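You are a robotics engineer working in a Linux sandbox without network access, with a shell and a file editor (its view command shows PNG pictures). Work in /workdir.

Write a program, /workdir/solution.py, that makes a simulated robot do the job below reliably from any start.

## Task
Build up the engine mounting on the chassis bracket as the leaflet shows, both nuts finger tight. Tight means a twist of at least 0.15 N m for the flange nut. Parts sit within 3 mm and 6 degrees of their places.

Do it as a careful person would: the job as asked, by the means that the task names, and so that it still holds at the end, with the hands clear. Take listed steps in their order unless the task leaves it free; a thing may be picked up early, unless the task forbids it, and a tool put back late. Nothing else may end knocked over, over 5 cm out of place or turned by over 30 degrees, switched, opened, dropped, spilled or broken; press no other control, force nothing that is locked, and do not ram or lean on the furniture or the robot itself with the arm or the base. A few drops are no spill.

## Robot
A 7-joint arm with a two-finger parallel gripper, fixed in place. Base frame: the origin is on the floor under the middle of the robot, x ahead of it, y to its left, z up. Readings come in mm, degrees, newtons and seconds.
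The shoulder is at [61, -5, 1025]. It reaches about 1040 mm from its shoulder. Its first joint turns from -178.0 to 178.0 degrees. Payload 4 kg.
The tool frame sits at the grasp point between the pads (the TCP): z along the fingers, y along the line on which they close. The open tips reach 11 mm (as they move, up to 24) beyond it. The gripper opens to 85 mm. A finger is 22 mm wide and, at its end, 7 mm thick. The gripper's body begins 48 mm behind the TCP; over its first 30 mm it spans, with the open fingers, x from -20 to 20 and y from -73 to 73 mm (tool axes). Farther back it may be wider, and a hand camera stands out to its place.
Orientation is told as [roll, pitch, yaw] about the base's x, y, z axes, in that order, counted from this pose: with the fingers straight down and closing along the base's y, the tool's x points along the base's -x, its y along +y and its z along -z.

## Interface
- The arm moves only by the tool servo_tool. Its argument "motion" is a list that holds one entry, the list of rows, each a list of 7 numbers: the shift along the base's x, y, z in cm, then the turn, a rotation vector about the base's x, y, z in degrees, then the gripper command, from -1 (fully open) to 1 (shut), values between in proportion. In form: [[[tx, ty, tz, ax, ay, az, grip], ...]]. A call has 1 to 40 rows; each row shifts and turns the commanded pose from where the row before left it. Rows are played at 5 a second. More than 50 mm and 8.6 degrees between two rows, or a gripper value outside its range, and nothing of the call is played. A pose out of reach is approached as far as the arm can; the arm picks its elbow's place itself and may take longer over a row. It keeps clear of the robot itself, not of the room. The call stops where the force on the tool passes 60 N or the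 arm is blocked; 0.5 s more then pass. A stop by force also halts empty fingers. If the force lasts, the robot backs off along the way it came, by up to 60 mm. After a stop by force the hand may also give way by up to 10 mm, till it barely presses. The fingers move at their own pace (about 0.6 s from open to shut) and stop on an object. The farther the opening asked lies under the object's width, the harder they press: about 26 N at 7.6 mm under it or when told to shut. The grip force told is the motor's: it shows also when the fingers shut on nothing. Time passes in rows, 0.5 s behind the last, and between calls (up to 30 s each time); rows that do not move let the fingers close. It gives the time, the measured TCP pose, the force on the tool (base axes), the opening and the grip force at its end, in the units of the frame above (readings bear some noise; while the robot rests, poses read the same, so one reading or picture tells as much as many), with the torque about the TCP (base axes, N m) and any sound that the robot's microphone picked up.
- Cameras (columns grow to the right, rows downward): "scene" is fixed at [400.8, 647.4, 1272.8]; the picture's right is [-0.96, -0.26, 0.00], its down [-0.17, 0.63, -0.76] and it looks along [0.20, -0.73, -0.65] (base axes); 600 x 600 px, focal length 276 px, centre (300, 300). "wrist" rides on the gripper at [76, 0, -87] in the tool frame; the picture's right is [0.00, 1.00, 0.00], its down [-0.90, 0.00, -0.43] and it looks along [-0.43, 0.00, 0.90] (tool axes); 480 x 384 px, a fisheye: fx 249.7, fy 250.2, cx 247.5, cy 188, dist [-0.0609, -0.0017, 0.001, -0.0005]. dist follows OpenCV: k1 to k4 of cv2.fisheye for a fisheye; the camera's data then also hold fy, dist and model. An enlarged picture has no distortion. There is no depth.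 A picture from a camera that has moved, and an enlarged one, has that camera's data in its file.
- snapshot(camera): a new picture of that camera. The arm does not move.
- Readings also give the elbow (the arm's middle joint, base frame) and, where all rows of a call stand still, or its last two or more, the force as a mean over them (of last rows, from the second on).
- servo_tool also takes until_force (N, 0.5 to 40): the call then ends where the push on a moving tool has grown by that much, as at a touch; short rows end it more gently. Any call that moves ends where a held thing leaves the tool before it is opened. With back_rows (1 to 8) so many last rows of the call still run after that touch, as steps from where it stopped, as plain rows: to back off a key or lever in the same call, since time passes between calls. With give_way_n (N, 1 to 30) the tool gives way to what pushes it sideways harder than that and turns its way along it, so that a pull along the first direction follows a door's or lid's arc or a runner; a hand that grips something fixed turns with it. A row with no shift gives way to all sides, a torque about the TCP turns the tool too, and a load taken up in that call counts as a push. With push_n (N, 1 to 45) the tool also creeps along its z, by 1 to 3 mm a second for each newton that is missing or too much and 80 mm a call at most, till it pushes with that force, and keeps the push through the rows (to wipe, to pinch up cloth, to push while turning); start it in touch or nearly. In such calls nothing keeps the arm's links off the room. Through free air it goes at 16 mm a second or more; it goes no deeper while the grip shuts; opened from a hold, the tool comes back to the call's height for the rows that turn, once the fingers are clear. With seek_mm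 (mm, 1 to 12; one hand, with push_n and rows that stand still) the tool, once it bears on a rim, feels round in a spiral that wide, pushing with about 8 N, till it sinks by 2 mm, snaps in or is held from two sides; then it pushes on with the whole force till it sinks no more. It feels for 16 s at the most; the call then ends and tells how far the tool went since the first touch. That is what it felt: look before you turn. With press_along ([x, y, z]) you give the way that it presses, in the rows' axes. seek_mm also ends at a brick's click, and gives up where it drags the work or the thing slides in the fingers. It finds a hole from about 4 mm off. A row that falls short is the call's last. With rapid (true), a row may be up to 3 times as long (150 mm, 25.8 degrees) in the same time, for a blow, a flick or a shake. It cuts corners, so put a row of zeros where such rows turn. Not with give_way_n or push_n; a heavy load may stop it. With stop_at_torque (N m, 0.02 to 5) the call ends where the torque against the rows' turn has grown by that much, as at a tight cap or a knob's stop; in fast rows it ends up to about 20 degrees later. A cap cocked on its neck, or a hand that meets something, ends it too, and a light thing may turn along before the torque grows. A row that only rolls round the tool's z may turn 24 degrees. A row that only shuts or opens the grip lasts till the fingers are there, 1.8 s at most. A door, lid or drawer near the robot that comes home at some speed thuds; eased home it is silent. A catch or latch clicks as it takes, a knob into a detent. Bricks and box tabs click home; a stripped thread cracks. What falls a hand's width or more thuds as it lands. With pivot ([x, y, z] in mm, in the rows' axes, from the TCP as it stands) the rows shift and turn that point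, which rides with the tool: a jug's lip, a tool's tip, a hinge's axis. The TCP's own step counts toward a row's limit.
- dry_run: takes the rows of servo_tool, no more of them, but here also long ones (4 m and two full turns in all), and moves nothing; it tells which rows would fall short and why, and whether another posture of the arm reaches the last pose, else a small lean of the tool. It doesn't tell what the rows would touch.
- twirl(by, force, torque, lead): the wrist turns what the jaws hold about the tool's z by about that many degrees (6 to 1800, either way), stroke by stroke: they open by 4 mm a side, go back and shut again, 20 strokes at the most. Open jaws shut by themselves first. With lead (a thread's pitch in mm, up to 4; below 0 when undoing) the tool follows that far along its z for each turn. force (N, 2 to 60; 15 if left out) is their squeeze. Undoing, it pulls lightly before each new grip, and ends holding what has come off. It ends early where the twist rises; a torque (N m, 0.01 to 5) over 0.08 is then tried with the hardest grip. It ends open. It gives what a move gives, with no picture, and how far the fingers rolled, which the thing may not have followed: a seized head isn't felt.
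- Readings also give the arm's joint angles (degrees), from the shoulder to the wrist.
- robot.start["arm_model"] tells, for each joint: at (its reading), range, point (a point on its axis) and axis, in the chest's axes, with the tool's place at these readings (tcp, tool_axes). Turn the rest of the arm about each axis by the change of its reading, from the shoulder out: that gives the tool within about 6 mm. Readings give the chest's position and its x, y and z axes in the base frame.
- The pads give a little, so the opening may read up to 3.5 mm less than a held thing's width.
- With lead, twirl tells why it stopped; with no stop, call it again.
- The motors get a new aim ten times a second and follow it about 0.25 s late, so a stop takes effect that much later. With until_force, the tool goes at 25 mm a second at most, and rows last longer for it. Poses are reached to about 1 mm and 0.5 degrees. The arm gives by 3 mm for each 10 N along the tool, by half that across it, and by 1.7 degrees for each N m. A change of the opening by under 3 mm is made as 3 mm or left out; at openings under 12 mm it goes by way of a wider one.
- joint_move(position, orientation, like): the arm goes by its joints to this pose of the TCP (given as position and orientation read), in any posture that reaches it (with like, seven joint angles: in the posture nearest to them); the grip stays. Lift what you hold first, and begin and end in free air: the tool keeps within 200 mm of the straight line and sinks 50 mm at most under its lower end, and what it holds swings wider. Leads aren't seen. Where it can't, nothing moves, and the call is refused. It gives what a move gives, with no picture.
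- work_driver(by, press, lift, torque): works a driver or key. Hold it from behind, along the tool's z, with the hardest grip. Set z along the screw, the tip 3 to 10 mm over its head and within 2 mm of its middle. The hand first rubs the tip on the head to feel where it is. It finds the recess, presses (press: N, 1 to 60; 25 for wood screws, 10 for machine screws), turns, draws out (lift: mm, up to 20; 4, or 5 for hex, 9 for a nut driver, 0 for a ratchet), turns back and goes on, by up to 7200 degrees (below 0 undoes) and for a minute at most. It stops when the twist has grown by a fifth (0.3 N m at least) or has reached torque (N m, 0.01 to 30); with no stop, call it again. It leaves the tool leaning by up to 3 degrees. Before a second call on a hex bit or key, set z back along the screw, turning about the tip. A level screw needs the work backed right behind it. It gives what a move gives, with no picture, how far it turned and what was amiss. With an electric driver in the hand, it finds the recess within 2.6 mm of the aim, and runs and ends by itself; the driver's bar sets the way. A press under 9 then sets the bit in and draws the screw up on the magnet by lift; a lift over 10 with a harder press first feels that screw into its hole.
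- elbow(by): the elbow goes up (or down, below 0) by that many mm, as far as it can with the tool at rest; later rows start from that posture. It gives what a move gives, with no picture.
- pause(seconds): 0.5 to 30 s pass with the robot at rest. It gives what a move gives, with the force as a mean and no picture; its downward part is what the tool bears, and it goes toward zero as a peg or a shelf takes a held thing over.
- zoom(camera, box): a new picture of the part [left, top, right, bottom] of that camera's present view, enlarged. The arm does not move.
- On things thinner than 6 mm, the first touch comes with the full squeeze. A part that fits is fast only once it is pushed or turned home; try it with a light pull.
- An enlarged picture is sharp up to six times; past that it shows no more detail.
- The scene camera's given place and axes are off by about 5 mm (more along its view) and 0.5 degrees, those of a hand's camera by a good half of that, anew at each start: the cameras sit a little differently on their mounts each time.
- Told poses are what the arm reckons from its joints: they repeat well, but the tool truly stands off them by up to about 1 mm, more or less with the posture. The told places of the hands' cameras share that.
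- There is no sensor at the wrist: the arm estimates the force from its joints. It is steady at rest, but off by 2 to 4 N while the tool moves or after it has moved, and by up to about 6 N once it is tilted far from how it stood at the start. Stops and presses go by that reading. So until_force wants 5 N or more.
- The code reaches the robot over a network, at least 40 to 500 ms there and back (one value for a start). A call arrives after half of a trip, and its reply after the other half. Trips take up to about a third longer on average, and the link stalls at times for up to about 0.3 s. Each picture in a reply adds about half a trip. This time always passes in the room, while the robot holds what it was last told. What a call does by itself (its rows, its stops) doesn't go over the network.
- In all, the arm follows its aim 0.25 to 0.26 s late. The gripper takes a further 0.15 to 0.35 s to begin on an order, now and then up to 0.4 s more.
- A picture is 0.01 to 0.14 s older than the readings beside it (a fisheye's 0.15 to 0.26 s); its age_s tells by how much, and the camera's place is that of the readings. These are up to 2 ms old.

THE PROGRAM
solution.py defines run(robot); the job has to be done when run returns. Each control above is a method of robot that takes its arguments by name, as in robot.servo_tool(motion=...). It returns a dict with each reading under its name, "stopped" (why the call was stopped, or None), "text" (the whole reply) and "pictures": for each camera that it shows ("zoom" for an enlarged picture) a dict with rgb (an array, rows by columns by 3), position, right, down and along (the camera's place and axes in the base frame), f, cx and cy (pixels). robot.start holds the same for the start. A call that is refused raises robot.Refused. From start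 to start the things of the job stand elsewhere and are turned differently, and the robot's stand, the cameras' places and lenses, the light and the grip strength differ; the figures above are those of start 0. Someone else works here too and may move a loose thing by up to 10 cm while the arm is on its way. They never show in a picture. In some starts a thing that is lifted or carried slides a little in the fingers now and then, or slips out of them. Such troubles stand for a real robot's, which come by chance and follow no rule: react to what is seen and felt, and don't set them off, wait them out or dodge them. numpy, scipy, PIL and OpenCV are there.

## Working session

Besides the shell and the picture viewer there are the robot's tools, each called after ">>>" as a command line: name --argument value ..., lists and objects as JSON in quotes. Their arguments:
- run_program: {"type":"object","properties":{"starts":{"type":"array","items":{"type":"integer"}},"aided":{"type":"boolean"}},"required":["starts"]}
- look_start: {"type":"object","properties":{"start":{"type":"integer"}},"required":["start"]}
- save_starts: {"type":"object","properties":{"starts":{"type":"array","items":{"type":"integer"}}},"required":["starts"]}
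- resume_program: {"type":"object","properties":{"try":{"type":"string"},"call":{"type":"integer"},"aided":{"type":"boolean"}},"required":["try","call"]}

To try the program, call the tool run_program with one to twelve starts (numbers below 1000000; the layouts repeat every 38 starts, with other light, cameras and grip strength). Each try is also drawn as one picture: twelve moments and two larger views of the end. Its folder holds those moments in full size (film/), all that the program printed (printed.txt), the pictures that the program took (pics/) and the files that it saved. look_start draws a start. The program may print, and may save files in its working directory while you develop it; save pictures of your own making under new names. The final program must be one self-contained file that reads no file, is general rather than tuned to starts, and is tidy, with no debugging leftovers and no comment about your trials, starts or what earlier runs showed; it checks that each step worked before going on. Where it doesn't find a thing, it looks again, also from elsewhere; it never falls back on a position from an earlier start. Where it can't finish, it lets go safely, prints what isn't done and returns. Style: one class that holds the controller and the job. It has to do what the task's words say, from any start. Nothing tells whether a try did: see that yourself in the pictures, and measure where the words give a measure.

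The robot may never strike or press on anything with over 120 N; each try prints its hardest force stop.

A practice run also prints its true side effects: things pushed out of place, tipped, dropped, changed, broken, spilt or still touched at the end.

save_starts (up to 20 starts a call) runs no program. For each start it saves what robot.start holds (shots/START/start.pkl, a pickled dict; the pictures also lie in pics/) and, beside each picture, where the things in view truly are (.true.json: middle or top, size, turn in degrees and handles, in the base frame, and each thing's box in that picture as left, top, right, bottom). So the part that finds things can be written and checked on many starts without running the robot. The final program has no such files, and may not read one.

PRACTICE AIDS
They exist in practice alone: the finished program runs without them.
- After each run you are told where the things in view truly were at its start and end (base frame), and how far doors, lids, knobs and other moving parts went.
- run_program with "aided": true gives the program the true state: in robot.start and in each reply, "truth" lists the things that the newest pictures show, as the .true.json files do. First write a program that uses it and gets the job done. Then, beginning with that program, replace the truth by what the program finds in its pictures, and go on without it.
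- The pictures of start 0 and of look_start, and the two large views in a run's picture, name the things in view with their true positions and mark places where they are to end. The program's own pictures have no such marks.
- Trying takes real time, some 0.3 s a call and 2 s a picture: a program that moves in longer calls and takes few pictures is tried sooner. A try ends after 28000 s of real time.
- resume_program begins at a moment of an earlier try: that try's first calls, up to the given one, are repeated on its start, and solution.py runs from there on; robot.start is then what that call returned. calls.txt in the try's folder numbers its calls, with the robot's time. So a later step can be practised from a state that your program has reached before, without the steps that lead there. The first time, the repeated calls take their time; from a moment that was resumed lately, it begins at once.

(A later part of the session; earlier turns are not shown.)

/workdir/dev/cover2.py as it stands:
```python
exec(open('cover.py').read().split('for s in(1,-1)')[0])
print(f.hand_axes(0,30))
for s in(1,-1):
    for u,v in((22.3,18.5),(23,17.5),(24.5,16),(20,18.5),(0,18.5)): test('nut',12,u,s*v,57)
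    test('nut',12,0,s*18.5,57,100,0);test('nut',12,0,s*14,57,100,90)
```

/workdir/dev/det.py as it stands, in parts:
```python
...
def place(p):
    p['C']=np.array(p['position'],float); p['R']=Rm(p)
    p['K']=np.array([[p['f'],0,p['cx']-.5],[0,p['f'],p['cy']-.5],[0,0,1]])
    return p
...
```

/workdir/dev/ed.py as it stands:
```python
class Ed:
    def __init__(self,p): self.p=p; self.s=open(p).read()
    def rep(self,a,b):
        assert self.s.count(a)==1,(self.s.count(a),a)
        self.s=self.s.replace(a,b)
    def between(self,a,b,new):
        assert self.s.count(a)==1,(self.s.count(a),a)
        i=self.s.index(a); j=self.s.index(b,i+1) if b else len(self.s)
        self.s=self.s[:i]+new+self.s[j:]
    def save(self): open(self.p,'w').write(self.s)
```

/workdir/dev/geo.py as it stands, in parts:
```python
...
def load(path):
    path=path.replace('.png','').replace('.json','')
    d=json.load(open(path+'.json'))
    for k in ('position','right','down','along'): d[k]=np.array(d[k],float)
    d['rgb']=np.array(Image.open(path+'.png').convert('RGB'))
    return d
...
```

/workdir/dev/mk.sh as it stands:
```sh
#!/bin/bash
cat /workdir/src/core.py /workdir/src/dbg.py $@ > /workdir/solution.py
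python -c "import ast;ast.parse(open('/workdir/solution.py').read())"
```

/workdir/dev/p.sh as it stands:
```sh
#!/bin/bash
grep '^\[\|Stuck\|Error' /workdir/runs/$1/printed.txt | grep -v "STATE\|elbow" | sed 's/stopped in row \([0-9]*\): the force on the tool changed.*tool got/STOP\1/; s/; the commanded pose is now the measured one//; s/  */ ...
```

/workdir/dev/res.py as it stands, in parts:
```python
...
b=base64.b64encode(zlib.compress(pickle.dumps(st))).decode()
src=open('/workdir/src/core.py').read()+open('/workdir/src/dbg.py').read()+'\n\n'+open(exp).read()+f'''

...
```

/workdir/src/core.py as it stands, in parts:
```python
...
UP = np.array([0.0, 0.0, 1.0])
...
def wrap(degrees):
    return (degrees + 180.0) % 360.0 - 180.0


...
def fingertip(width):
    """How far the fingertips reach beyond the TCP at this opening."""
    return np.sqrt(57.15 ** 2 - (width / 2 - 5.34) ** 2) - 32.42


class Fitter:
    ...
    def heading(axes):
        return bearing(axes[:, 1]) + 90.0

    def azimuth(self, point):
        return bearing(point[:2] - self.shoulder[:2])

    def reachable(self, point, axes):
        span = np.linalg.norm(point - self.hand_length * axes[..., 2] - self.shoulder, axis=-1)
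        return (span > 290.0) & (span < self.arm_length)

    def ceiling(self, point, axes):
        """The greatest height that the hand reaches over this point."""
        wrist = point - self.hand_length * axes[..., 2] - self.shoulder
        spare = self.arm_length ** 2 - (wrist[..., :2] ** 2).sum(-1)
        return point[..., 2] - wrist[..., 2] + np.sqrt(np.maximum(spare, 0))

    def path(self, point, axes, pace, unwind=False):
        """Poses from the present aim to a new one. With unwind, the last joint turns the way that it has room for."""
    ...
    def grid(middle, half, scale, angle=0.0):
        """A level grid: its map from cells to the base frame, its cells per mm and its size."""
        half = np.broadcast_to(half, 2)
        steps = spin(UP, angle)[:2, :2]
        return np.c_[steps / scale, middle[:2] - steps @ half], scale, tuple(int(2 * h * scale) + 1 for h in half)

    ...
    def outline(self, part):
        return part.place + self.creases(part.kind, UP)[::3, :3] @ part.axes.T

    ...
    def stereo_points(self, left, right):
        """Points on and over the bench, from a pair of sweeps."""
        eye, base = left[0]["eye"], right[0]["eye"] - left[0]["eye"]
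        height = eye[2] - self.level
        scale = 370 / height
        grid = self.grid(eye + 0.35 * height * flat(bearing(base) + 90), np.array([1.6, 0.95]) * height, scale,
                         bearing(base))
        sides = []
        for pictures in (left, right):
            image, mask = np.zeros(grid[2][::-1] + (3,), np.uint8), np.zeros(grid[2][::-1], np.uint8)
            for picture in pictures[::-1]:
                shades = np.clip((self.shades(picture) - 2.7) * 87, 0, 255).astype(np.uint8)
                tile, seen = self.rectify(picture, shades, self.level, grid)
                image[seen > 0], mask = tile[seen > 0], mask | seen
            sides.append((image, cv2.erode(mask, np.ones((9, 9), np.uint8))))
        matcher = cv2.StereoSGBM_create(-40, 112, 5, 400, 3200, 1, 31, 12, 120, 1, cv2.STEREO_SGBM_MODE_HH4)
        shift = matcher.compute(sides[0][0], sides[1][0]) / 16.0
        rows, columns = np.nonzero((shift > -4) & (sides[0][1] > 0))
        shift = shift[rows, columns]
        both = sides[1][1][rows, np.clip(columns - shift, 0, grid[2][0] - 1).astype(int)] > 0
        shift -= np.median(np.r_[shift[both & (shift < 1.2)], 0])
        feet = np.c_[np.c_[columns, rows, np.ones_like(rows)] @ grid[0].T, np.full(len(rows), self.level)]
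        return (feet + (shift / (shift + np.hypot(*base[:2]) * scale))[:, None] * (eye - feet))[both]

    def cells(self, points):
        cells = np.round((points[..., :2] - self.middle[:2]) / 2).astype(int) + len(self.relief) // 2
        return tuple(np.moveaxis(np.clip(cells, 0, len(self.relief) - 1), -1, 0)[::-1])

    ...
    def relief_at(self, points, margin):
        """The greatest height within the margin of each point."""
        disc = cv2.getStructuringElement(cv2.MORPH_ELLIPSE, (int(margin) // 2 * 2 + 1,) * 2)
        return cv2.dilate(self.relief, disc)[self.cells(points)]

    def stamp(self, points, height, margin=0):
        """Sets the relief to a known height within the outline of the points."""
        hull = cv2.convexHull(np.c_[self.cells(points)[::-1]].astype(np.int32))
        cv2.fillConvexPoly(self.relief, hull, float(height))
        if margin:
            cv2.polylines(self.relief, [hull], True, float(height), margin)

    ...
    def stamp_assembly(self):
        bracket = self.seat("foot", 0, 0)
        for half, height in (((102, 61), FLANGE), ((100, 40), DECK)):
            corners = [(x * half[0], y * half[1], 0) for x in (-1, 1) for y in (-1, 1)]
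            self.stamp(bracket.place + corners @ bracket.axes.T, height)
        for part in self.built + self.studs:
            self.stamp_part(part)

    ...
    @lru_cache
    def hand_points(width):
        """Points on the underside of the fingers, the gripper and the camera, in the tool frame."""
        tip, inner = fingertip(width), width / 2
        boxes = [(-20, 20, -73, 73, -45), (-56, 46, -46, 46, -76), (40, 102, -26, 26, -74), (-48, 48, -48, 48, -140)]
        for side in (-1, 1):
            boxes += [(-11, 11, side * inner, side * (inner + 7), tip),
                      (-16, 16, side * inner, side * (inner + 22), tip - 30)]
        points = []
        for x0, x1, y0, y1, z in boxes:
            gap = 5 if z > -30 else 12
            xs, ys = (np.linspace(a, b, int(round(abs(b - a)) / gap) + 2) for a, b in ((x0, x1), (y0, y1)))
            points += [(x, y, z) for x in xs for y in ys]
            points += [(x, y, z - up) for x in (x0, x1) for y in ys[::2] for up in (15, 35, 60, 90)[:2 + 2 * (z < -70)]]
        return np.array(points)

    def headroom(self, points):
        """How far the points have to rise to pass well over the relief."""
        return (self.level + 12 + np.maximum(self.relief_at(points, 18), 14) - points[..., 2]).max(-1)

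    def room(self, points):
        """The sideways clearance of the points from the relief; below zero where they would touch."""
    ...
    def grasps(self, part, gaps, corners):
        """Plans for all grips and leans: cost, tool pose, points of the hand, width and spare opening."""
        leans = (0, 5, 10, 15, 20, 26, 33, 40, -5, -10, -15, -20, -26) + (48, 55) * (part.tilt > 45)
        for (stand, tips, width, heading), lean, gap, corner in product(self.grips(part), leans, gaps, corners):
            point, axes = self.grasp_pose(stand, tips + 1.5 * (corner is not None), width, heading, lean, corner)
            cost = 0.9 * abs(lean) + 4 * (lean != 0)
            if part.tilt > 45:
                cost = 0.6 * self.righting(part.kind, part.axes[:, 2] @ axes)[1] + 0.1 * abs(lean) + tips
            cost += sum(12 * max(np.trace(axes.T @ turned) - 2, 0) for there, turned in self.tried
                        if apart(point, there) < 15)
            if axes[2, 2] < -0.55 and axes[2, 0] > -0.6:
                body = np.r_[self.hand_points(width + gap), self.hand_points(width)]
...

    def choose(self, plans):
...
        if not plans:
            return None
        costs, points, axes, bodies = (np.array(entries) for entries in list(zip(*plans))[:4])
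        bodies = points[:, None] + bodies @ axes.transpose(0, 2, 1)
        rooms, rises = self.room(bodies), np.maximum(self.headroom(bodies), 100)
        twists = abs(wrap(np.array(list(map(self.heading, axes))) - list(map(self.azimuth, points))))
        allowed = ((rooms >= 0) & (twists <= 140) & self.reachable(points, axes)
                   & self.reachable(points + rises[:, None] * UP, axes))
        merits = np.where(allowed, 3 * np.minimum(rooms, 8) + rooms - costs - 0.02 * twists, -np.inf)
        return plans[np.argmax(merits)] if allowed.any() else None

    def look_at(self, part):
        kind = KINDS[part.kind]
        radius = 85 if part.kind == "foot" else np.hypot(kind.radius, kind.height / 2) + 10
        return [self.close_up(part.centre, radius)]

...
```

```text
                                                                                                                                                                                                                                                                                                                                                                                                                                                                                                                                                                                                                                                                                                                                                                                                                                                                                                                                                                                                                                                                                                                                                                                                                                                                                                                                                                                                                                                                                                                                                                                                                                                                  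                                                                                                                                                                                                                                                                                                                                                                                                                                                                                                                                                                                                                                                                                                                                                                                                                                                                                                                     
['DONE 13']

start 46: the program ran to its end; ended at 1384 s after 833 calls; force stops 0; side effects: none; picture: runs/030_start46/film.png
truly, at the start (base frame, mm): 
truly, at the end (base frame, mm): cup washer middle [593.0, 235.0, 752.0], turned -23.0 degrees; rubber cushion middle [511.0, 317.0, 784.0], turned -144.0 degrees; cup washer middle [510.0, 317.0, 794.0], turned 167.0 degrees; cup washer middle [510.0, 316.0, 752.0], turned 42.0 degrees; rubber cushion middle [511.0, 317.0, 762.0], turned 177.0 degrees; rubber cushion middle [592.0, 235.0, 784.0], turned -117.0 degrees; cup washer middle [592.0, 234.0, 794.0], turned 168.0 degrees; engine arm middle [552.0, 275.0, 795.0], turned -45.0 degrees; flange nut middle [592.0, 235.0, 805.0], turned 96.0 degrees; flange nut middle [510.0, 317.0, 805.0], turned 140.0 degrees; chassis bracket middle [551.0, 276.0, 764.0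], turned -45.0 degrees; tile chip middle [471.0, 405.0, 724.0], turned -3.0 degrees; rusty mount middle [737.0, -30.0, 789.0], turned 45.0 degrees; pebble middle [470.0, 454.0, 724.0], turned -58.0 degrees
                                                                                                                                                                                                                                                                                                                                                                                                                                                                                                                                                                                                                                                                                                                                                                                                                                                                                                                                                                                                                                                                                                                                                                                                                                                                                                                                                                                                                                                                                                                                                                                                                                                                                                                                                                                                                                                                                                                                                                                                                                                                                                                                                                                                                                                                                 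                                                                                                                                                                                                                        
['DROPPED rubber up [ 79.  12. 109.]', 'DROPPED cup down [-191.  129.   37.]', 'DONE 13']

start 48: the program ran to its end; ended at 1259 s after 743 calls; force stops 0; side effects: none; picture: runs/030_start48/film.png
truly, at the start (base frame, mm): 
truly, at the end (base frame, mm): cup washer middle [628.0, 200.0, 752.0], turned -107.0 degrees; rubber cushion middle [545.0, 282.0, 762.0], turned -12.0 degrees; rubber cushion middle [628.0, 199.0, 784.0], turned -77.0 degrees; cup washer middle [546.0, 282.0, 794.0], turned -157.0 degrees; cup washer middle [545.0, 282.0, 752.0], turned -99.0 degrees; rubber cushion middle [546.0, 281.0, 784.0], turned 145.0 degrees; cup washer middle [629.0, 199.0, 794.0], turned 134.0 degrees; engine arm middle [587.0, 240.0, 795.0], turned -45.0 degrees; flange nut middle [546.0, 281.0, 805.0], turned 137.0 degrees; flange nut middle [628.0, 199.0, 805.0], turned -10.0 degrees; chassis bracket middle [587.0, 240.0, 764.0], turned -45.0 degrees; tile chip middle [507.0, 370.0, 724.0], turned -3.0 degrees; rusty mount middle [772.0, -65.0, 789.0], turned 45.0 degrees; pebble middle [505.0, 418.0, 724.0], turned -58.0 degrees
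                                                                                                                                                                                                                                                                                                                                                                                                                                                                                                                                                                                                                                                                                                                                                                                                                                                                                                                                                                                                                                                                                                                                                                                                                                                                                                                                                                                                                                                                                                                                                                                                                                                                                                                                                                                                                                                                                                                                                                                                                                                                                                                                                                                                                                                                                                                                                                                                                                                                                                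                                                                            
['gap 5.0', 'DONE 13']

start 49: the program ran to its end; ended at 1343 s after 748 calls; force stops 0; side effects: none; picture: runs/030_start49/film.png
truly, at the start (base frame, mm): 
truly, at the end (base frame, mm): cup washer middle [485.0, -186.0, 752.0], turned 157.0 degrees; rubber cushion middle [484.0, -188.0, 784.0], turned -173.0 degrees; cup washer middle [485.0, -302.0, 794.0], turned -135.0 degrees; cup washer middle [485.0, -304.0, 752.0], turned 52.0 degrees; rubber cushion middle [484.0, -187.0, 762.0], turned -128.0 degrees; cup washer middle [484.0, -188.0, 794.0], turned 135.0 degrees; engine arm middle [485.0, -245.0, 795.0], turned -90.0 degrees; flange nut middle [485.0, -303.0, 805.0], turned -22.0 degrees; flange nut middle [485.0, -187.0, 805.0], turned 177.0 degrees; chassis bracket middle [485.0, -245.0, 764.0], turned -90.0 degrees; tile chip middle [520.0, -97.0, 724.0], turned -48.0 degrees; pebble middle [553.0, -61.0, 724.0], turned -103.0 degrees; rusty mount middle [400.0, -592.0, 789.0], turned 0.0 degrees; grease nipple middle [414.0, 115.0, 753.0], turned -180.0 degrees; dust cap middle [336.0, 115.0, 742.0], turned -180.0 degrees
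                                                                                                                                                                                                                                                                                                                                                                                                                                                                                                                                                                                                                                                                                                                                                                                                                                                                                                                                                                                                                                                                                                                                                                                                                                                                                                                                                                                                                                                                                                                                                                                                                                                                                                                                                                                                                                                                                                                                                                                                                                                                                                                                                                                                                                                                                                                                                                                                                                                                                                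                                                                           
['gap 43.0', 'DONE 13']

start 50: the program ran to its end; ended at 1600 s after 736 calls; force stops 0; side effects: none; picture: runs/030_start50/film.png
truly, at the start (base frame, mm): 
truly, at the end (base frame, mm): cup washer middle [663.0, 165.0, 752.0], turned -28.0 degrees; rubber cushion middle [581.0, 246.0, 762.0], turned 122.0 degrees; rubber cushion middle [582.0, 245.0, 784.0], turned -136.0 degrees; cup washer middle [582.0, 246.0, 794.0], turned -122.0 degrees; cup washer middle [580.0, 246.0, 752.0], turned 154.0 degrees; rubber cushion middle [663.0, 165.0, 762.0], turned -32.0 degrees; rubber cushion middle [663.0, 165.0, 784.0], turned -111.0 degrees; cup washer middle [663.0, 164.0, 794.0], turned -82.0 degrees; engine arm middle [622.0, 205.0, 795.0], turned -45.0 degrees; flange nut middle [581.0, 246.0, 805.0], turned 95.0 degrees; flange nut middle [663.0, 164.0, 805.0], turned 20.0 degrees; chassis bracket middle [622.0, 205.0, 764.0], turned -45.0 degrees; tile chip middle [542.0, 334.0, 724.0], turned -3.0 degrees; rusty mount middle [808.0, -100.0, 789.0], turned 45.0 degrees; pebble middle [540.0, 383.0, 724.0], turned -58.0 degrees; grease nipple middle [317.0, 409.0, 753.0], turned -135.0 degrees
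                                                                                                                                                                                                                                                                                                                                                                                                                                                                                                                                                                                                                                                                                                                                                                                                                                                                                                                                                                                                                                                                                                                                                                                                                                                                                                                                                                                                                                                                                                                                                                                                                                                                                                                                                                                                                                                                                                                                                                                                                                                                                                                                                                                                                                                                                                                                                                                                                                                                                                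                                               
['FAIL no plan cup up [929.  -4. 720.]', 'DONE 13']

start 51: the program did not end by itself; ended at 1089 s after 633 calls; force stops 0; side effects: none; picture: runs/030_start51/film.png
truly, at the start (base frame, mm): 
truly, at the end (base frame, mm): cup washer middle [511.0, 317.0, 752.0], turned 9.0 degrees; rubber cushion middle [510.0, 318.0, 762.0], turned -132.0 degrees; cup washer middle [511.0, 316.0, 794.0], turned -166.0 degrees; cup washer middle [593.0, 235.0, 752.0], turned -102.0 degrees; rubber cushion middle [593.0, 235.0, 762.0], turned 157.0 degrees; rubber cushion middle [511.0, 317.0, 784.0], turned -28.0 degrees; cup washer middle [594.0, 235.0, 794.0], turned -74.0 degrees; engine arm middle [552.0, 276.0, 795.0], turned -45.0 degrees; flange nut middle [593.0, 235.0, 805.0], turned 142.0 degrees; flange nut middle [735.0, 310.0, 727.0], turned 109.0 degrees; leaflet middle [820.0, 424.0, 853.0], turned -45.0 degrees; chassis bracket middle [552.0, 276.0, 764.0], turned -45.0 degrees; tile chip middle [868.0, 169.0, 723.0], turned -85.0 degrees; rusty mount middle [737.0, -30.0, 789.0], turned 45.0 degrees; tile chip middle [904.0, 175.0, 725.0], turned -36.0 degrees; tile chip middle [471.0, 405.0, 724.0], turned -3.0 degrees
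 cup down 0.91 shift [0.22 0.03 0.41] turn [-0.04 -0.19 -0.  ] w 54.7
[735] gap 0.04 [-1.2, -0.1, 3.2] stopped in row 12: the force on the tool changed by as much as was asked; the commanded pose now lies on the row's line, as far along as the tool got
[737]   jaws 67.7 67.7 0.0 [-0.9, 0.0, 2.7]
[742]   fit57 cup down 0.96 shift [ 0.51 -0.46 -0.09] turn [0. 0. 0.] w 70.7
[742] sits cup down 0 70 True
[742]   fit58 stud 0.76 shift [0.35 0.17 0.  ] turn [0. 0. 0.] w 70.7
[752] STATE 510 look_for cup down
[760] detect cup_down(220,-12)0.95 nut(146,143)0.82
[760] plan cup down [390.49 422.97 718.31] tilt 0.0 reach 537 twist -3 (0, 55, 16)
[769]   fit59 cup down 0.93 shift [-0.33 -0.07 -0.  ] turn [0. 0. 0.] w 70.7
[781]   jaws 0 55.3 40.5 [0.8, 0.9, 1.7]
[781]   fit60 cup down 0.86 shift [ 0.41 -0.34 -0.  ] turn [0. 0. 0.] w 55.3
[783] STATE 531 before put_on cup down
[783] placing 0.0 lean 0.2
[783]   route 14 bow -15.94 top 134.89
[790]   fit61 cup down 0.9 shift [-0.45  0.36 -0.19] turn [ 0.32  0.34 -0.  ] w 55.3
[796]   fit62 cup down 0.9 shift [-0.28 -0.01  0.04] turn [ 0.22 -0.03  0.  ] w 55.3
[800] gap 0.56 [-1.1, 0.6, -0.1] stopped in row 13: the force on the tool changed by as much as was asked; the commanded pose now lies on the row's line, as far along as the tool got
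[802]   jaws 68.3 68.9 0.1 [-0.6, 0.8, -0.3]
[806]   fit63 cup down 0.95 shift [ 0.73 -0.19 -0.4 ] turn [0. 0. 0.] w 68.9
[806] sits cup down 1 70 True
[806]   fit64 stud 0.75 shift [-0.22 -0.12 -0.  ] turn [0. 0. 0.] w 68.9
[815] STATE 556 look_for nut
[824] detect nut(146,144)0.89 nut(-100,157)0.76
[824] plan nut [553.87 477.07 718.31] tilt 0.0 reach 686 twist 26 (0, 21, 16)
[831]   fit65 nut 0.72 shift [-0.1  -0.19  0.  ] turn [0. 0. 0.] w 36.7
[844]   jaws 0 19.2 40.9 [-0.7, -0.9, 0.4]
[844]   fit66 nut 0.71 shift [-0.13 -0.41  0.  ] turn [0. 0. 0.] w 19.2
[846] STATE 577 before put_on nut
[846] placing 0.0 lean 0.22
[846]   route 19 bow 24.58 top 145.4
[853]   fit67 nut 0.72 shift [-0.28  0.27 -0.11] turn [ 0.06 -0.54 -0.  ] w 19.2
[856] gap 0.31 [-2.7, -1.3, 8.0] None
[858]   jaws 32.2 32.0 0.0 [-0.2, -0.3, -0.5]
[863]   fit68 nut 0.7 shift [-0.36 -0.28 -0.4 ] turn [0. 0. 0.] w 70.0
[863] sits nut 0 86.8 True
[930] twirl 2.31 None 720.0 29.2
[999] twirl 2.41 None 720.0 29.2
[1046] twirl 1.51 torque for 364.0 29.2
[1051]   fit69 nut 0.75 shift [-0.31 -0.07  0.07] turn [0. 0. 0.] w 70.7
[1051] sits nut 0 78 True
[1070] twirl -0.69 torque for 22.0 32.0
[1079] STATE 624 look_for nut
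```

```bash
cd /workdir; ls -la --time-style=full-iso runs/030_start51 runs/030_start50 | cut -c1-150; tail -12 runs/030_start51/calls.txt; ls -la --time-style=full-iso runs/030_start51/pics | tail -4; for s in 39 40 41 42 43 44 45 46 48 49 50 51; do stat -c '%y %n' runs/030_start$s/printed.txt runs/030_start$s/pics/000_scene.png; done | cut -c1-90; free -m; df -h /workdir /tmp; du -sh runs
```

```text
runs/030_start50:
total 189656
drwxr-xr-x  4 agent agent      4096 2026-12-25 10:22:34.406758945 +0000 .
drwxr-xr-x 86 agent agent      4096 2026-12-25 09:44:08.138674652 +0000 ..
-rw-r--r--  1 agent agent     15162 1970-01-01 00:00:00.000000000 +0000 calls.txt
drwxr-xr-x  2 agent agent      4096 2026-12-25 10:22:34.038758931 +0000 film
-rw-r--r--  1 agent agent   1250038 1970-01-01 00:00:00.000000000 +0000 film.png
-rw-r--r--  1 agent agent 191482701 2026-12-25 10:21:41.026756994 +0000 log.pkl
drwxr-xr-x  2 agent agent     20480 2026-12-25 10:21:39.505698472 +0000 pics
-rw-r--r--  1 agent agent     18521 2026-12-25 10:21:40.906651568 +0000 printed.txt
-rw-r--r--  1 agent agent     73976 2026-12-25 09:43:04.338144046 +0000 solution.py
-rw-r--r--  1 agent agent   1314180 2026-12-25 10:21:40.910756989 +0000 states.pkl

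runs/030_start51:
total 1268
drwxr-xr-x  4 agent agent    4096 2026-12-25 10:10:59.062733530 +0000 .
drwxr-xr-x 86 agent agent    4096 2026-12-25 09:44:08.138674652 +0000 ..
-rw-r--r--  1 agent agent   12818 1970-01-01 00:00:00.000000000 +0000 calls.txt
drwxr-xr-x  2 agent agent    4096 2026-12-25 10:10:58.982733527 +0000 film
-rw-r--r--  1 agent agent 1151468 1970-01-01 00:00:00.000000000 +0000 film.png
drwxr-xr-x  2 agent agent   20480 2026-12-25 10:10:02.809888108 +0000 pics
-rw-r--r--  1 agent agent   13046 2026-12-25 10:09:51.050731045 +0000 printed.txt
-rw-r--r--  1 agent agent   73976 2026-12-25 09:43:04.107055620 +0000 solution.py
622 1079.4 s zoom
623 1079.8 s zoom
624 1080.2 s zoom
625 1082.5 s servo_tool
626 1084.3 s servo_tool
627 1084.6 s zoom
628 1085.0 s zoom
629 1085.3 s zoom
630 1087.2 s servo_tool
631 1087.5 s zoom
632 1087.9 s zoom
633 1088.3 s zoom
-rw-r--r-- 1 agent agent    200 1970-01-01 00:00:00.000000000 +0000 685_zoom.json
-rw-r--r-- 1 agent agent 297235 1970-01-01 00:00:00.000000000 +0000 685_zoom.png
-rw-r--r-- 1 agent agent    200 1970-01-01 00:00:00.000000000 +0000 686_zoom.json
-rw-r--r-- 1 agent agent 234916 1970-01-01 00:00:00.000000000 +0000 686_zoom.png
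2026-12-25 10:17:34.032659413 +0000 runs/030_start39/printed.txt
1970-01-01 00:00:00.000000000 +0000 runs/030_start39/pics/000_scene.png
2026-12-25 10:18:41.490750432 +0000 runs/030_start40/printed.txt
1970-01-01 00:00:00.000000000 +0000 runs/030_start40/pics/000_scene.png
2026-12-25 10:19:37.847494673 +0000 runs/030_start41/printed.txt
1970-01-01 00:00:00.000000000 +0000 runs/030_start41/pics/000_scene.png
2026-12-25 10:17:57.299911326 +0000 runs/030_start42/printed.txt
1970-01-01 00:00:00.000000000 +0000 runs/030_start42/pics/000_scene.png
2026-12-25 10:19:37.541801971 +0000 runs/030_start43/printed.txt
1970-01-01 00:00:00.000000000 +0000 runs/030_start43/pics/000_scene.png
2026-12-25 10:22:28.132059153 +0000 runs/030_start44/printed.txt
1970-01-01 00:00:00.000000000 +0000 runs/030_start44/pics/000_scene.png
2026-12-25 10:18:05.496940438 +0000 runs/030_start45/printed.txt
1970-01-01 00:00:00.000000000 +0000 runs/030_start45/pics/000_scene.png
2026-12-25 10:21:47.639826147 +0000 runs/030_start46/printed.txt
1970-01-01 00:00:00.000000000 +0000 runs/030_start46/pics/000_scene.png
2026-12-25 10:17:31.068117230 +0000 runs/030_start48/printed.txt
1970-01-01 00:00:00.000000000 +0000 runs/030_start48/pics/000_scene.png
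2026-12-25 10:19:37.654752485 +0000 runs/030_start49/printed.txt
1970-01-01 00:00:00.000000000 +0000 runs/030_start49/pics/000_scene.png
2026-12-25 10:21:40.906651568 +0000 runs/030_start50/printed.txt
1970-01-01 00:00:00.000000000 +0000 runs/030_start50/pics/000_scene.png
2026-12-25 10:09:51.050731045 +0000 runs/030_start51/printed.txt
1970-01-01 00:00:00.000000000 +0000 runs/030_start51/pics/000_scene.png
               total        used        free      shared  buff/cache   available
Mem:            3984         396        3008          13         826        3588
Swap:              0           0           0
Filesystem      Size  Used Avail Use% Mounted on
/dev/vda        252G   14G   68G  17% /
/dev/vda        252G   14G   68G  17% /
12G	runs
```

```bash
cd /workdir; python - <<'E'
import sys,re; sys.path.insert(0,'dev')
from ed import Ed
e=Ed('src/core.py')
e.rep('''        shift = matcher.compute(sides[0][0], sides[1][0]) / 16.0
''','''        padded = [np.pad(image, ((24, 24), (0, 0), (0, 0))) for image, _ in sides]
        shift = np.concatenate([matcher.compute(*(image[top:top + 168] for image in padded))[24:-24]
                                for top in range(0, grid[2][1], 120)]) / 16.0
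''')
e.between('''    def choose(self, plans):''','''    def look_at(self, part):''','''    def choose(self, plans):
        """The best of the plans (cost, point, axes, points of the body, ...) that has room and is in reach."""
        merits = [merit for first in range(0, len(plans), 200) for merit in self.merits(plans[first:first + 200])]
        return plans[np.argmax(merits)] if np.isfinite(merits).any() else None

    def merits(self, plans):
        costs, points, axes, bodies = (np.array(entries) for entries in list(zip(*plans))[:4])
        bodies = points[:, None] + bodies @ axes.transpose(0, 2, 1)
        rooms, rises = self.room(bodies), np.maximum(self.headroom(bodies), 100)
        twists = abs(wrap(np.array(list(map(self.heading, axes))) - list(map(self.azimuth, points))))
        allowed = ((rooms >= 0) & (twists <= 140) & self.reachable(points, axes)
                   & self.reachable(points + rises[:, None] * UP, axes))
        return np.where(allowed, 3 * np.minimum(rooms, 8) + rooms - costs - 0.02 * twists, -np.inf)

''')
e.between('''    def hand_points(width):''','''    def headroom''','''    def hand_points(*widths):
        """Points on the underside of the camera, the gripper and its fingers at these openings, in the tool frame."""
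        boxes = [(-20, 20, -73, 73, -45), (-56, 46, -46, 46, -76), (40, 102, -26, 26, -74), (-48, 48, -48, 48, -140)]
        for width, side in product(widths, (-1, 1)):
            tip, inner = fingertip(width), width / 2
            boxes += [(-11, 11, side * inner, side * (inner + 7), tip),
                      (-16, 16, side * inner, side * (inner + 22), tip - 30)]
        points = []
        for x0, x1, y0, y1, z in boxes:
            gap = 5 if z > -30 else 12
            xs, ys = (np.linspace(a, b, int(round(abs(b - a)) / gap) + 2) for a, b in ((x0, x1), (y0, y1)))
            points += [(x, y, z) for x in xs for y in ys]
            points += [(x, y, z - up) for x in (x0, x1) for y in ys[::2] for up in (15, 35, 60, 90)[:2 + 2 * (z < -70)]]
        return np.array(points)

''')
e.rep('''                body = np.r_[self.hand_points(width + gap), self.hand_points(width)]
                yield cost + 2 * abs(corner or 0) - gap / 3, point, axes, body, width, gap
''','''                body = self.hand_points(width, width + gap)
                yield cost + 2 * abs(corner or 0) - gap / 3, point, axes, body, width, gap
''')
e.save()
E
cd dev; cat >> mem.py <<'E'
print(len(f.hand_points(56,72)),len(f.hand_points(56)),len(f.hand_points(72)), [ (w,fingertip(w)-30) for w in (12,21,56,64,72)])
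a,b=np.load('/tmp/relief_old.npy'),np.load('/tmp/relief_new.npy'); print('diff',np.mean(abs(a-b)>3),np.mean(abs(a-b)>10),np.mean(a>5.5),np.mean(b>5.5))
f.relief[:]=b; o=f.outline(p); f.stamp(o,-2,6); f.stamp_assembly()
for leans in [None]:
    plans=list(f.grasps(p,(16,9),(None,)))
    c,pt,ax,bd=(np.array(x) for x in list(zip(*plans))[:4]); bd=pt[:,None]+bd@ax.transpose(0,2,1)
    rooms,rises=f.room(bd),f.headroom(bd)
    ceil=f.ceiling(pt,ax)-pt[:,2]
    for i in np.nonzero(f.reachable(pt,ax)&(rooms>=-2))[0]:
        if plans[i][5]==16 and ceil[i]>40: print(round(wrap(f.heading(ax[i])-f.azimuth(pt[i]))),round(np.degrees(np.arcsin(ax[i][2,0]))),'room',rooms[i],'rise',round(rises[i]),'ceil',round(ceil[i]))
im=np.hstack([cv2.applyColorMap(np.clip(x[250:750,250:750]*1.5,0,255).astype(np.uint8),cv2.COLORMAP_TURBO) for x in (a,b)]); cv2.imwrite('/tmp/m.png',im)
E
python mem.py new
```

```text
base ['VmHWM:\t  283308 kB', 'VmRSS:\t  125612 kB']
calibrate ['VmHWM:\t  208008 kB', 'VmRSS:\t  190668 kB']
bracket ['VmHWM:\t  192916 kB', 'VmRSS:\t  192916 kB']
relief 3.5 ['VmHWM:\t  306836 kB', 'VmRSS:\t  209636 kB']
detect ['VmHWM:\t  237900 kB', 'VmRSS:\t  210308 kB']
plan 1.4 ['VmHWM:\t  210440 kB', 'VmRSS:\t  210440 kB']
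None
changes ['VmHWM:\t  230032 kB', 'VmRSS:\t  202620 kB']
778 606 606 [(12, np.float64(-5.273811150698769)), (21, np.float64(-5.50342157156669)), (56, np.float64(-9.95432646005581)), (64, np.float64(-11.869363010937242)), (72, np.float64(-14.190476883966603))]
diff 0.003885188611494689 0.0016925330222554542 0.09084122833058841 0.09085847393634647
0 33 room -2 rise 94 ceil 172
0 40 room -2 rise 109 ceil 304
10 33 room -2 rise 96 ceil 156
10 40 room -2 rise 108 ceil 293
20 33 room -2 rise 95 ceil 89
20 40 room -2 rise 108 ceil 258
30 40 room -2 rise 107 ceil 183
-30 40 room -2 rise 105 ceil 182
-20 33 room -2 rise 100 ceil 87
-20 40 room -2 rise 106 ceil 258
-10 33 room -2 rise 100 ceil 156
-10 40 room -2 rise 106 ceil 293
```

View /tmp/m.png

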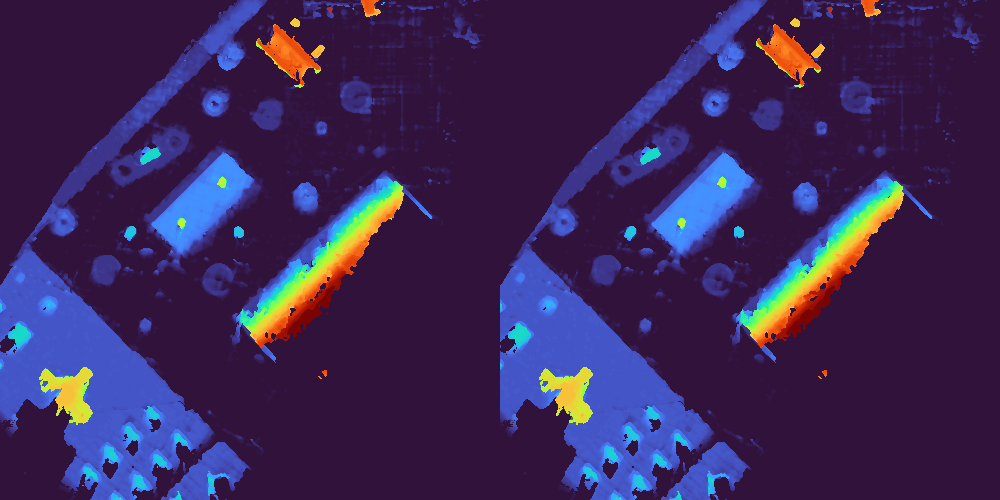

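>>> run_program --starts '[47,51,52,53,54,55,56,57,38,88]'

```text
start 47: the program ran to its end; ended at 2 s after 1 calls; force stops 0; side effects: none; picture: runs/031_start47/film.png
truly, at the start (base frame, mm): 
truly, at the end (base frame, mm): 
                                                                                                                                                                                                                                                                                                                                                                                                                                                                                                                                                                                                                                                                                                                                                                                                                                                                                                                                                                                                                                                                                                                                                                                                                                                                                                                                                                                                                                                                                                                                                                                                                                                                                                                                                                                                                                                                                                                                                                                                                                                                                                                                                                                                        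                                                                                                                                                                                                                                                                                           
['FAIL 0', 'TypeError("can\'t multiply sequence by non-int of type \'numpy.bool\'")'] ['98876']

start 51: the program ran to its end; ended at 2 s after 1 calls; force stops 0; side effects: none; picture: runs/031_start51/film.png
truly, at the start (base frame, mm): 
truly, at the end (base frame, mm): 
                                                                                                                                                                                                                                                                                                                                                                                                                                                                                                                                                                                                                                                                                                                                                                                                                                                                                                                                                                                                                                                                                                                                                                                                                                                                                                                                                                                                                                                                                                                                                                                                                                                                                                                                                                                                                                                                               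                                                                                                                                                                                                                                                                                                                                                                                                                                                                                                                                                                                                                    
['FAIL 0', 'TypeError("can\'t multiply sequence by non-int of type \'numpy.bool\'")'] ['98964']

start 52: the program ran to its end; ended at 2 s after 1 calls; force stops 0; side effects: none; picture: runs/031_start52/film.png
truly, at the start (base frame, mm): 
truly, at the end (base frame, mm): 
                                                                                                                                                                                                                                                                                                                                                                                                                                                                                                                                                                                                                                                                                                                                                                                                                                                                                                                                                                                                                                                                                                                                                                                                                                                                                                                                                                                                                                                                                                                                                      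                                                                                                                                                                                                                                                                                                                                                                                                                                                                                                                                                                                                                                                                                                                                                                                                                                                                                                                                             
['FAIL 0', 'TypeError("can\'t multiply sequence by non-int of type \'numpy.bool\'")'] ['98840']

start 53: the program ran to its end; ended at 2 s after 1 calls; force stops 0; side effects: none; picture: runs/031_start53/film.png
truly, at the start (base frame, mm): 
truly, at the end (base frame, mm): 
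                                                                                                                                                                                                                                                                                                                                                                                                                                                                                                                                                                                                                                                                                                                                                                                                                                                                                                                                                                                                                                                                                                                                                                                                                                                                                                                                                                                                                                                                                                                                                                                                                                                                                                                                                                                                                                                                                                                                                                                                                                                                                                                                                                                                                                                                                                                                                                                                                                                                                                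   
['FAIL 0', 'TypeError("can\'t multiply sequence by non-int of type \'numpy.bool\'")'] ['99140']

start 54: the program ran to its end; ended at 2 s after 1 calls; force stops 0; side effects: none; picture: runs/031_start54/film.png
truly, at the start (base frame, mm): 
truly, at the end (base frame, mm): 
                                                                                                                                                                                                                                                                                                                                                                                                                                                                                                                                                                                                                                                                                                                                                                                                                                                                                                                                                                                                                                                                                                                                                                                                                                                                                                                                                                                                                                                                                                                                                                                                                                                                                                                                                                                                                                                                                                                                                                                                                                                                                                                                                                       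                                                                                                                                                                                                                                                                                                                            
['FAIL 0', 'TypeError("can\'t multiply sequence by non-int of type \'numpy.bool\'")'] ['99232']

start 55: the program ran to its end; ended at 1 s after 1 calls; force stops 0; side effects: none; picture: runs/031_start55/film.png
truly, at the start (base frame, mm): 
truly, at the end (base frame, mm): 
                                                                                                                                                                                                                                                                                                                                                                                                                                                                                                                                                                                                                                                                                                                                                                                                                                                                                                                                                                                                                                                                                                                                                                                                                                                                                                                                                                                                                                                                                                                                                                                                                                                                                                                                                                                                                                              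                                                                                                                                                                                                                                                                                                                                                                                                                                                                                                                                                                                                                                                     
['FAIL 0', 'TypeError("can\'t multiply sequence by non-int of type \'numpy.bool\'")'] ['99016']

start 56: the program ran to its end; ended at 1 s after 1 calls; force stops 0; side effects: none; picture: runs/031_start56/film.png
truly, at the start (base frame, mm): 
truly, at the end (base frame, mm): 
                                                                                                                                                                                                                                                                                                                                                                                                                                                                                                                                                                                                                                                                                                                                                                                                                                                                                                                                                                                                                                                                                                                                                                                                                                                                                                                                                                                                                                                                                                                     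                                                                                                                                                                                                                                                                                                                                                                                                                                                                                                                                                                                                                                                                                                                                                                                                                                                                                                                                                                              
['FAIL 0', 'TypeError("can\'t multiply sequence by non-int of type \'numpy.bool\'")'] ['98972']

start 57: the program ran to its end; ended at 2 s after 1 calls; force stops 0; side effects: none; picture: runs/031_start57/film.png
truly, at the start (base frame, mm): 
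truly, at the end (base frame, mm): 
                                                                                                                                                                                                                                                                                                                                                                                                                                                                                                                                                                                                                                                                                                                                                                                                                                                                                                                                                                                                                                                                                                                                                                                                                                                                                                                                                                                                                                                                                                                                                                                                                                                                                                                                                                                                                                                                                                                                                                                                                                                                                                                                                                                                                                                                                                                                                                                                                                                           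                                        
['FAIL 0', 'TypeError("can\'t multiply sequence by non-int of type \'numpy.bool\'")'] ['98980']

start 38: the program ran to its end; ended at 1 s after 1 calls; force stops 0; side effects: none; picture: runs/031_start38/film.png
truly, at the start (base frame, mm): 
truly, at the end (base frame, mm): 
                                                                                                                                                                                                                                                                                                                                                                                                                                                                                                                                                                                                                                                                                                                                                                                                                                                                                                                                                                                                                                                                                                                                                                                                                                                                                                                                                                                                                                                                                                                                                                                                                                                                                                                                                                                                                                                                                                                                                                                                                                                                                                                                  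                                                                                                                                                                                                                                                                                                                                                                 
['FAIL 0', 'TypeError("can\'t multiply sequence by non-int of type \'numpy.bool\'")'] ['99004']

start 88: the program ran to its end; ended at 2 s after 1 calls; force stops 0; side effects: none; picture: runs/031_start88/film.png
truly, at the start (base frame, mm): 
truly, at the end (base frame, mm): 
                                                                                                                                                                                                                                                                                                                                                                                                                                                                                                                                                                                                                                                                                                                                                                                                                                                                                                                                                                                                                                                                                                                                                                                                                                                                                                                                                                                                                                                                                                                                                                                                                                                                                                                                                                                                         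                                                                                                                                                                                                                                                                                                                                                                                                                                                                                                                                                                                                                                                                                          
['FAIL 0', 'TypeError("can\'t multiply sequence by non-int of type \'numpy.bool\'")'] ['99224']
```

```bash
cd /workdir; python - <<'E'
import sys,re; sys.path.insert(0,'dev')
from ed import Ed
e=Ed('src/core.py')
e.rep('''            points += [(x, y, z - up) for x in (x0, x1) for y in ys[::2] for up in (15, 35) + (60, 90) * (z < -70)]
''','''            wall = (15, 35, 60, 90) if z < -70 else (15, 35)
            points += [(x, y, z - up) for x in (x0, x1) for y in ys[::2] for up in wall]
''')
e.save()
E
cd dev; python mem.py new | head -10; python cover2.py | tail -14; cd ..; dev/mk.sh
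```

```text
base ['VmHWM:\t  283400 kB', 'VmRSS:\t  125544 kB']
calibrate ['VmHWM:\t  208232 kB', 'VmRSS:\t  191944 kB']
bracket ['VmHWM:\t  194192 kB', 'VmRSS:\t  194192 kB']
relief 4.6 ['VmHWM:\t  284244 kB', 'VmRSS:\t  205760 kB']
detect ['VmHWM:\t  238484 kB', 'VmRSS:\t  237688 kB']
plan 3.0 ['VmHWM:\t  237600 kB', 'VmRSS:\t  236796 kB']
None
changes ['VmHWM:\t  264368 kB', 'VmRSS:\t  236924 kB']
778 606 606 [(12, np.float64(-5.273811150698769)), (21, np.float64(-5.50342157156669)), (56, np.float64(-9.95432646005581)), (64, np.float64(-11.869363010937242)), (72, np.float64(-14.190476883966603))]
diff 0.003885188611494689 0.0016925330222554542 0.09084122833058841 0.09085847393634647
nut (22.3, 18.5, 57, 0, 0) None 3.1
nut (23, 17.5, 57, 0, 0) None 3.1
nut (24.5, 16, 57, 0, 0) None 3.1
nut (20, 18.5, 57, 0, 0) (39, 21, 4, 20) 3.0
nut (0, 18.5, 57, 0, 0) (28, 21, 9, 10) 3.2
nut (0, 18.5, 57, 100, 0) (79, 14, 9, 10) 0.8
nut (0, 14, 57, 100, 90) (45, 21, 9, 15) 0.8
nut (22.3, -18.5, 57, 0, 0) None 2.8
nut (23, -17.5, 57, 0, 0) None 3.2
nut (24.5, -16, 57, 0, 0) None 3.2
nut (20, -18.5, 57, 0, 0) None 2.8
nut (0, -18.5, 57, 0, 0) (28, 21, 9, 10) 3.2
nut (0, -18.5, 57, 100, 0) (78, 14, 9, 10) 0.8
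nut (0, -14, 57, 100, 90) (59, 21, 9, 10) 0.8
```

```bash
cd /workdir/dev; cat >> mem.py <<'E'
i=[i for i in range(len(plans)) if abs(wrap(f.heading(ax[i])-f.azimuth(pt[i])))<5 and round(np.degrees(np.arcsin(ax[i][2,0])))==40 and plans[i][5]==16][0]
h=bd[i][:,2]-f.level; r=f.relief_at(bd[i],0); bad=h<=np.where(r<5.5,-1,r)
print(np.c_[plans[i][3][bad],bd[i][bad][:,:2]-p.place[:2],h[bad],r[bad]].round(1))
c=f.cells(p.place); print(f.relief[c[0]-24:c[0]+25:2,c[1]-24:c[1]+25:2].round().astype(int))
E
python mem.py new | tail -45
```

```text
-20 33 room -2 rise 100 ceil 87
-20 40 room -2 rise 106 ceil 258
-20 48 room -2 rise 119 ceil 368
-20 55 room -2 rise 122 ceil 445
-10 33 room -2 rise 100 ceil 156
-10 40 room -2 rise 106 ceil 293
-10 48 room -2 rise 120 ceil 399
-10 55 room -2 rise 132 ceil 475
[[ -20.    61.8  -80.   -74.3  -61.8   71.1  133. ]
 [ -56.    23.   -91.  -108.9  -23.    56.4  107. ]
 [ -56.    23.  -111.  -121.8  -23.    71.7   78.7]
 [ -56.    46.   -91.  -108.9  -46.    56.4  126.5]
 [ -56.    46.  -111.  -121.8  -46.    71.7  138.1]
 [ -48.    48.  -140.  -134.3  -48.    99.1  137.2]
 [ -37.3   37.3 -140.  -126.1  -37.3  105.9  122.1]
 [ -37.3   48.  -140.  -126.1  -48.   105.9  137.9]
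 [ -16.    26.7 -140.  -109.8  -26.7  119.7  137.6]
 [ -16.    37.3 -140.  -109.8  -37.3  119.7  133.5]
 [ -16.    48.  -140.  -109.8  -48.   119.7  128.9]
 [  -5.3   26.7 -140.  -101.6  -26.7  126.5  135.9]]
[[ 0  0 -1  0  0  0  1  1 -1 -4 -6 -3 -1 -2 -1 -1 -4 -5 -2 -3 -5 -5 -1 -1 -2]
 [-1  0 -1  0 -1  0  1  0 -1 -9 -7 -6 -3 -4 -2 -2 -4 -5 -3 -4 -5 -6 -1 -1 -2]
 [ 0  0 -2 -1 -1 -1  0  0 -2 -2  0  4  6  5  2  0 -1  0  1  0 -1  0  1  2  1]
 [ 0  0 -1  0 -1  0  1  0 -1  0  0  4  6  5  2  0  0  0  1  0  0  0  2  2  1]
 [ 0  0 -2 -1 -1  0  1  1  0 -2 -2 -2 -2 -2 -2 -2  1  0 -1 -2 -4 -2 -1  0  0]
 [ 1  0 -2  0  0  4  4 -2 -2 -2 -2 -2 -2 -2 -2 -2 -2  2  0 -1 -2  0  0  0  0]
 [ 1  1  0  2  2  5 -2 -2 -2 -2 -2 -2 -2 -2 -2 -2 -2 -2 -2  4  2  1  2  1  1]
 [ 0  0  0  1  1  4 -2 -2 -2 -2 -2 -2 -2 -2 -2 -2 -2 -2 -2 -2  4  4  4  3  4]
 [ 0  0  0  1  1 -2 -2 -2 -2 -2 -2 -2 -2 -2 -2 -2 -2 -2 -2 -2  4  0  0  0  0]
 [ 0  0  0  1 -2 -2 -2 -2 -2 -2 -2 -2 -2 -2 -2 -2 -2 -2 -2 -2 -2  0  0  0  0]
 [ 0  0  0  0 -2 -2 -2 -2 -2 -2 -2 -2 -2 -2 -2 -2 -2 -2 -2 -2 -2  0  0  1  0]
 [ 0  0  0  1 -2 -2 -2 -2 -2 -2 -2 -2 -2 -2 -2 -2 -2 -2 -2 -2 -2 -2  1  1  1]
 [ 0  0  1  1 -2 -2 -2 -2 -2 -2 -2 -2 -2 -2 -2 -2 -2 -2 -2 -2 -2 -6 -2  0  0]
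 [-1  0  0  0 -2 -2 -2 -2 -2 -2 -2 -2 -2 -2 -2 -2 -2 -2 -2 -2 -2  8  5  6  6]
 [-2  0  0  0 -2 -2 -2 -2 -2 -2 -2 -2 -2 -2 -2 -2 -2 -2 -2 -2 -2 12  7  7  6]
 [-2 -1  0  0 -1 -2 -2 -2 -2 -2 -2 -2 -2 -2 -2 -2 -2 -2 -2 -2 -2 12  7  8  6]
 [-2  0  0  1  0 -2 -2 -2 -2 -2 -2 -2 -2 -2 -2 -2 -2 -2 -2 -2  4  6  3  3  3]
 [-4 -1 -1  0 -1  0 -2 -2 -2 -2 -2 -2 -2 -2 -2 -2 -2 -2 -2 -2  2 -3  1  0  1]
 [ 0  0  0  0  0  0  1 -2 -2 -2 -2 -2 -2 -2 -2 -2 -2 -2 -2  5  2 -1  0  0  0]
 [ 0  0  0  0  0  0  0  1 -2 -2 -2 -2 -2 -2 -2 -2 -2 -2 11 11  1 -3  1  1  1]
 [ 0  0  0  0 -1  0  0  0  0 -2 -2 -2 -2 -2 -2 -2  8  9  9  8  5 -3  1  1  1]
 [ 0  0  0  0  0  0  0  0  0  0  0  0  0 -2  0  1  2  1  1  2  0 -5  1  1  1]
 [ 0  0  0  1  0 -1 -1 -1  0  0 -1 -2 -2 -3 -1  0  1  1  1  1  0 -3 -1  0  0]
 [ 1  0  0  1  0  0 -1  0  0  0  0 -1  0 -1  0  1  2  2  2  2  2  0  0  0  1]
 [ 0  0  0  0  0  0  0  0 -1 -1 -1 -1 -1 -2  0  2  3  3  4  4  1 -4  0  0  1]]
```

```bash
cd /workdir/dev; cat >> mem.py <<'E'
print('----')
for i in range(len(plans)):
    tw=round(wrap(f.heading(ax[i])-f.azimuth(pt[i]))); ln=round(np.degrees(np.arcsin(ax[i][2,0])))
    if plans[i][5]==9 and -60<=tw<=-20 and ln>=33:
        h=bd[i][:,2]-f.level; r=f.relief_at(bd[i],0); bad=h<=np.where(r<5.5,-1,r)
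        print(tw,ln,'room',rooms[i],'rise',round(rises[i]),'ceil',round(ceil[i]),f.reachable(pt[i],ax[i]),np.c_[plans[i][3][bad],bd[i][bad][:,:2]-p.place[:2],h[bad],r[bad]].round()[:2].tolist())
print(f.arm_length,f.hand_length,f.shoulder)
c=f.cells(p.place); im=cv2.applyColorMap(np.clip(f.relief[c[0]-100:c[0]+100,c[1]-150:c[1]+50]*1.5,0,255).astype(np.uint8),cv2.COLORMAP_TURBO); cv2.imwrite('/tmp/m.png',cv2.resize(im,None,fx=3,fy=3,interpolation=0))
E
python mem.py new | grep -A40 -- ----; cd ..;  dev/p.sh 020_start12 | grep "plan cup up"
```

```text
----
-60 33 room -2 rise 25 ceil 22 False [[2.0, -35.0, 20.0, 34.0, 11.0, 8.0, 12.0], [7.0, -35.0, 20.0, 36.0, 8.0, 10.0, 12.0]]
-60 40 room -2 rise 26 ceil 46 False [[2.0, -35.0, 20.0, 34.0, 11.0, 9.0, 12.0], [7.0, -35.0, 20.0, 36.0, 8.0, 12.0, 12.0]]
-50 33 room -2 rise 35 ceil 22 False [[-11.0, -35.0, 20.0, 25.0, 25.0, 1.0, 11.0], [7.0, -35.0, 20.0, 34.0, 14.0, 10.0, 10.0]]
-50 40 room -2 rise 26 ceil 46 False [[-11.0, -35.0, 20.0, 25.0, 25.0, 0.0, 7.0], [-11.0, -36.0, 18.0, 25.0, 27.0, 2.0, 11.0]]
-51 48 room -2 rise 26 ceil 77 False [[-11.0, -35.0, 20.0, 25.0, 24.0, -0.0, 7.0], [-11.0, -36.0, 18.0, 25.0, 26.0, 1.0, 11.0]]
-51 55 room -2 rise 26 ceil 108 False [[-11.0, -35.0, 20.0, 25.0, 24.0, -0.0, 7.0], [-11.0, -36.0, 18.0, 25.0, 26.0, 1.0, 11.0]]
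-40 33 room -2 rise 82 ceil 22 False [[-11.0, -35.0, 20.0, 20.0, 29.0, 1.0, 10.0], [-7.0, -35.0, 20.0, 23.0, 27.0, 3.0, 11.0]]
-40 40 room -2 rise 105 ceil 46 False [[-7.0, -35.0, 20.0, 23.0, 27.0, 3.0, 11.0], [-2.0, -35.0, 20.0, 25.0, 24.0, 6.0, 7.0]]
-41 48 room -2 rise 114 ceil 188 True [[-11.0, -35.0, 20.0, 21.0, 28.0, -0.0, 11.0], [-7.0, -35.0, 20.0, 23.0, 27.0, 3.0, 11.0]]
-41 55 room -2 rise 121 ceil 290 True [[-11.0, -35.0, 20.0, 21.0, 28.0, -0.0, 11.0], [-7.0, -35.0, 20.0, 23.0, 27.0, 3.0, 11.0]]
-30 33 room -2 rise 100 ceil 22 False [[-2.0, -35.0, 20.0, 21.0, 28.0, 5.0, 11.0], [2.0, -35.0, 20.0, 24.0, 27.0, 8.0, 11.0]]
-30 40 room -2 rise 105 ceil 182 True [[-11.0, -35.0, 20.0, 15.0, 32.0, 0.0, 8.0], [-2.0, -35.0, 20.0, 21.0, 28.0, 6.0, 11.0]]
-30 48 room -2 rise 111 ceil 309 True [[-11.0, -35.0, 20.0, 15.0, 32.0, -0.0, 8.0], [2.0, -35.0, 20.0, 23.0, 27.0, 10.0, 11.0]]
-30 55 room -2 rise 121 ceil 390 True [[-11.0, -35.0, 20.0, 16.0, 31.0, -0.0, 8.0], [2.0, -35.0, 20.0, 22.0, 28.0, 11.0, 11.0]]
-20 33 room -2 rise 100 ceil 87 True [[-2.0, -35.0, 20.0, 16.0, 32.0, 5.0, 8.0], [2.0, -35.0, 20.0, 19.0, 30.0, 8.0, 10.0]]
-20 40 room -2 rise 106 ceil 258 True [[-20.0, 73.0, -45.0, -74.0, -51.0, 44.0, 94.0], [-2.0, -35.0, 20.0, 15.0, 32.0, 6.0, 8.0]]
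-20 48 room -2 rise 119 ceil 368 True [[-20.0, 73.0, -45.0, -78.0, -49.0, 37.0, 91.0], [-10.0, 73.0, -45.0, -72.0, -51.0, 44.0, 95.0]]
-20 55 room -2 rise 122 ceil 445 True [[-10.0, 73.0, -45.0, -77.0, -50.0, 38.0, 93.0], [0.0, 73.0, -45.0, -71.0, -52.0, 46.0, 94.0]]
710.2896980980024 309.50027463638867 [  61.2   -5.4 1024.8]
[118] plan cup up [653.52 360.07 719.89] reach 693 twist 10 (5, 16)
[179] plan cup up [929.23 -3.29 719.89] reach 865 twist -30 (40, 16)
```

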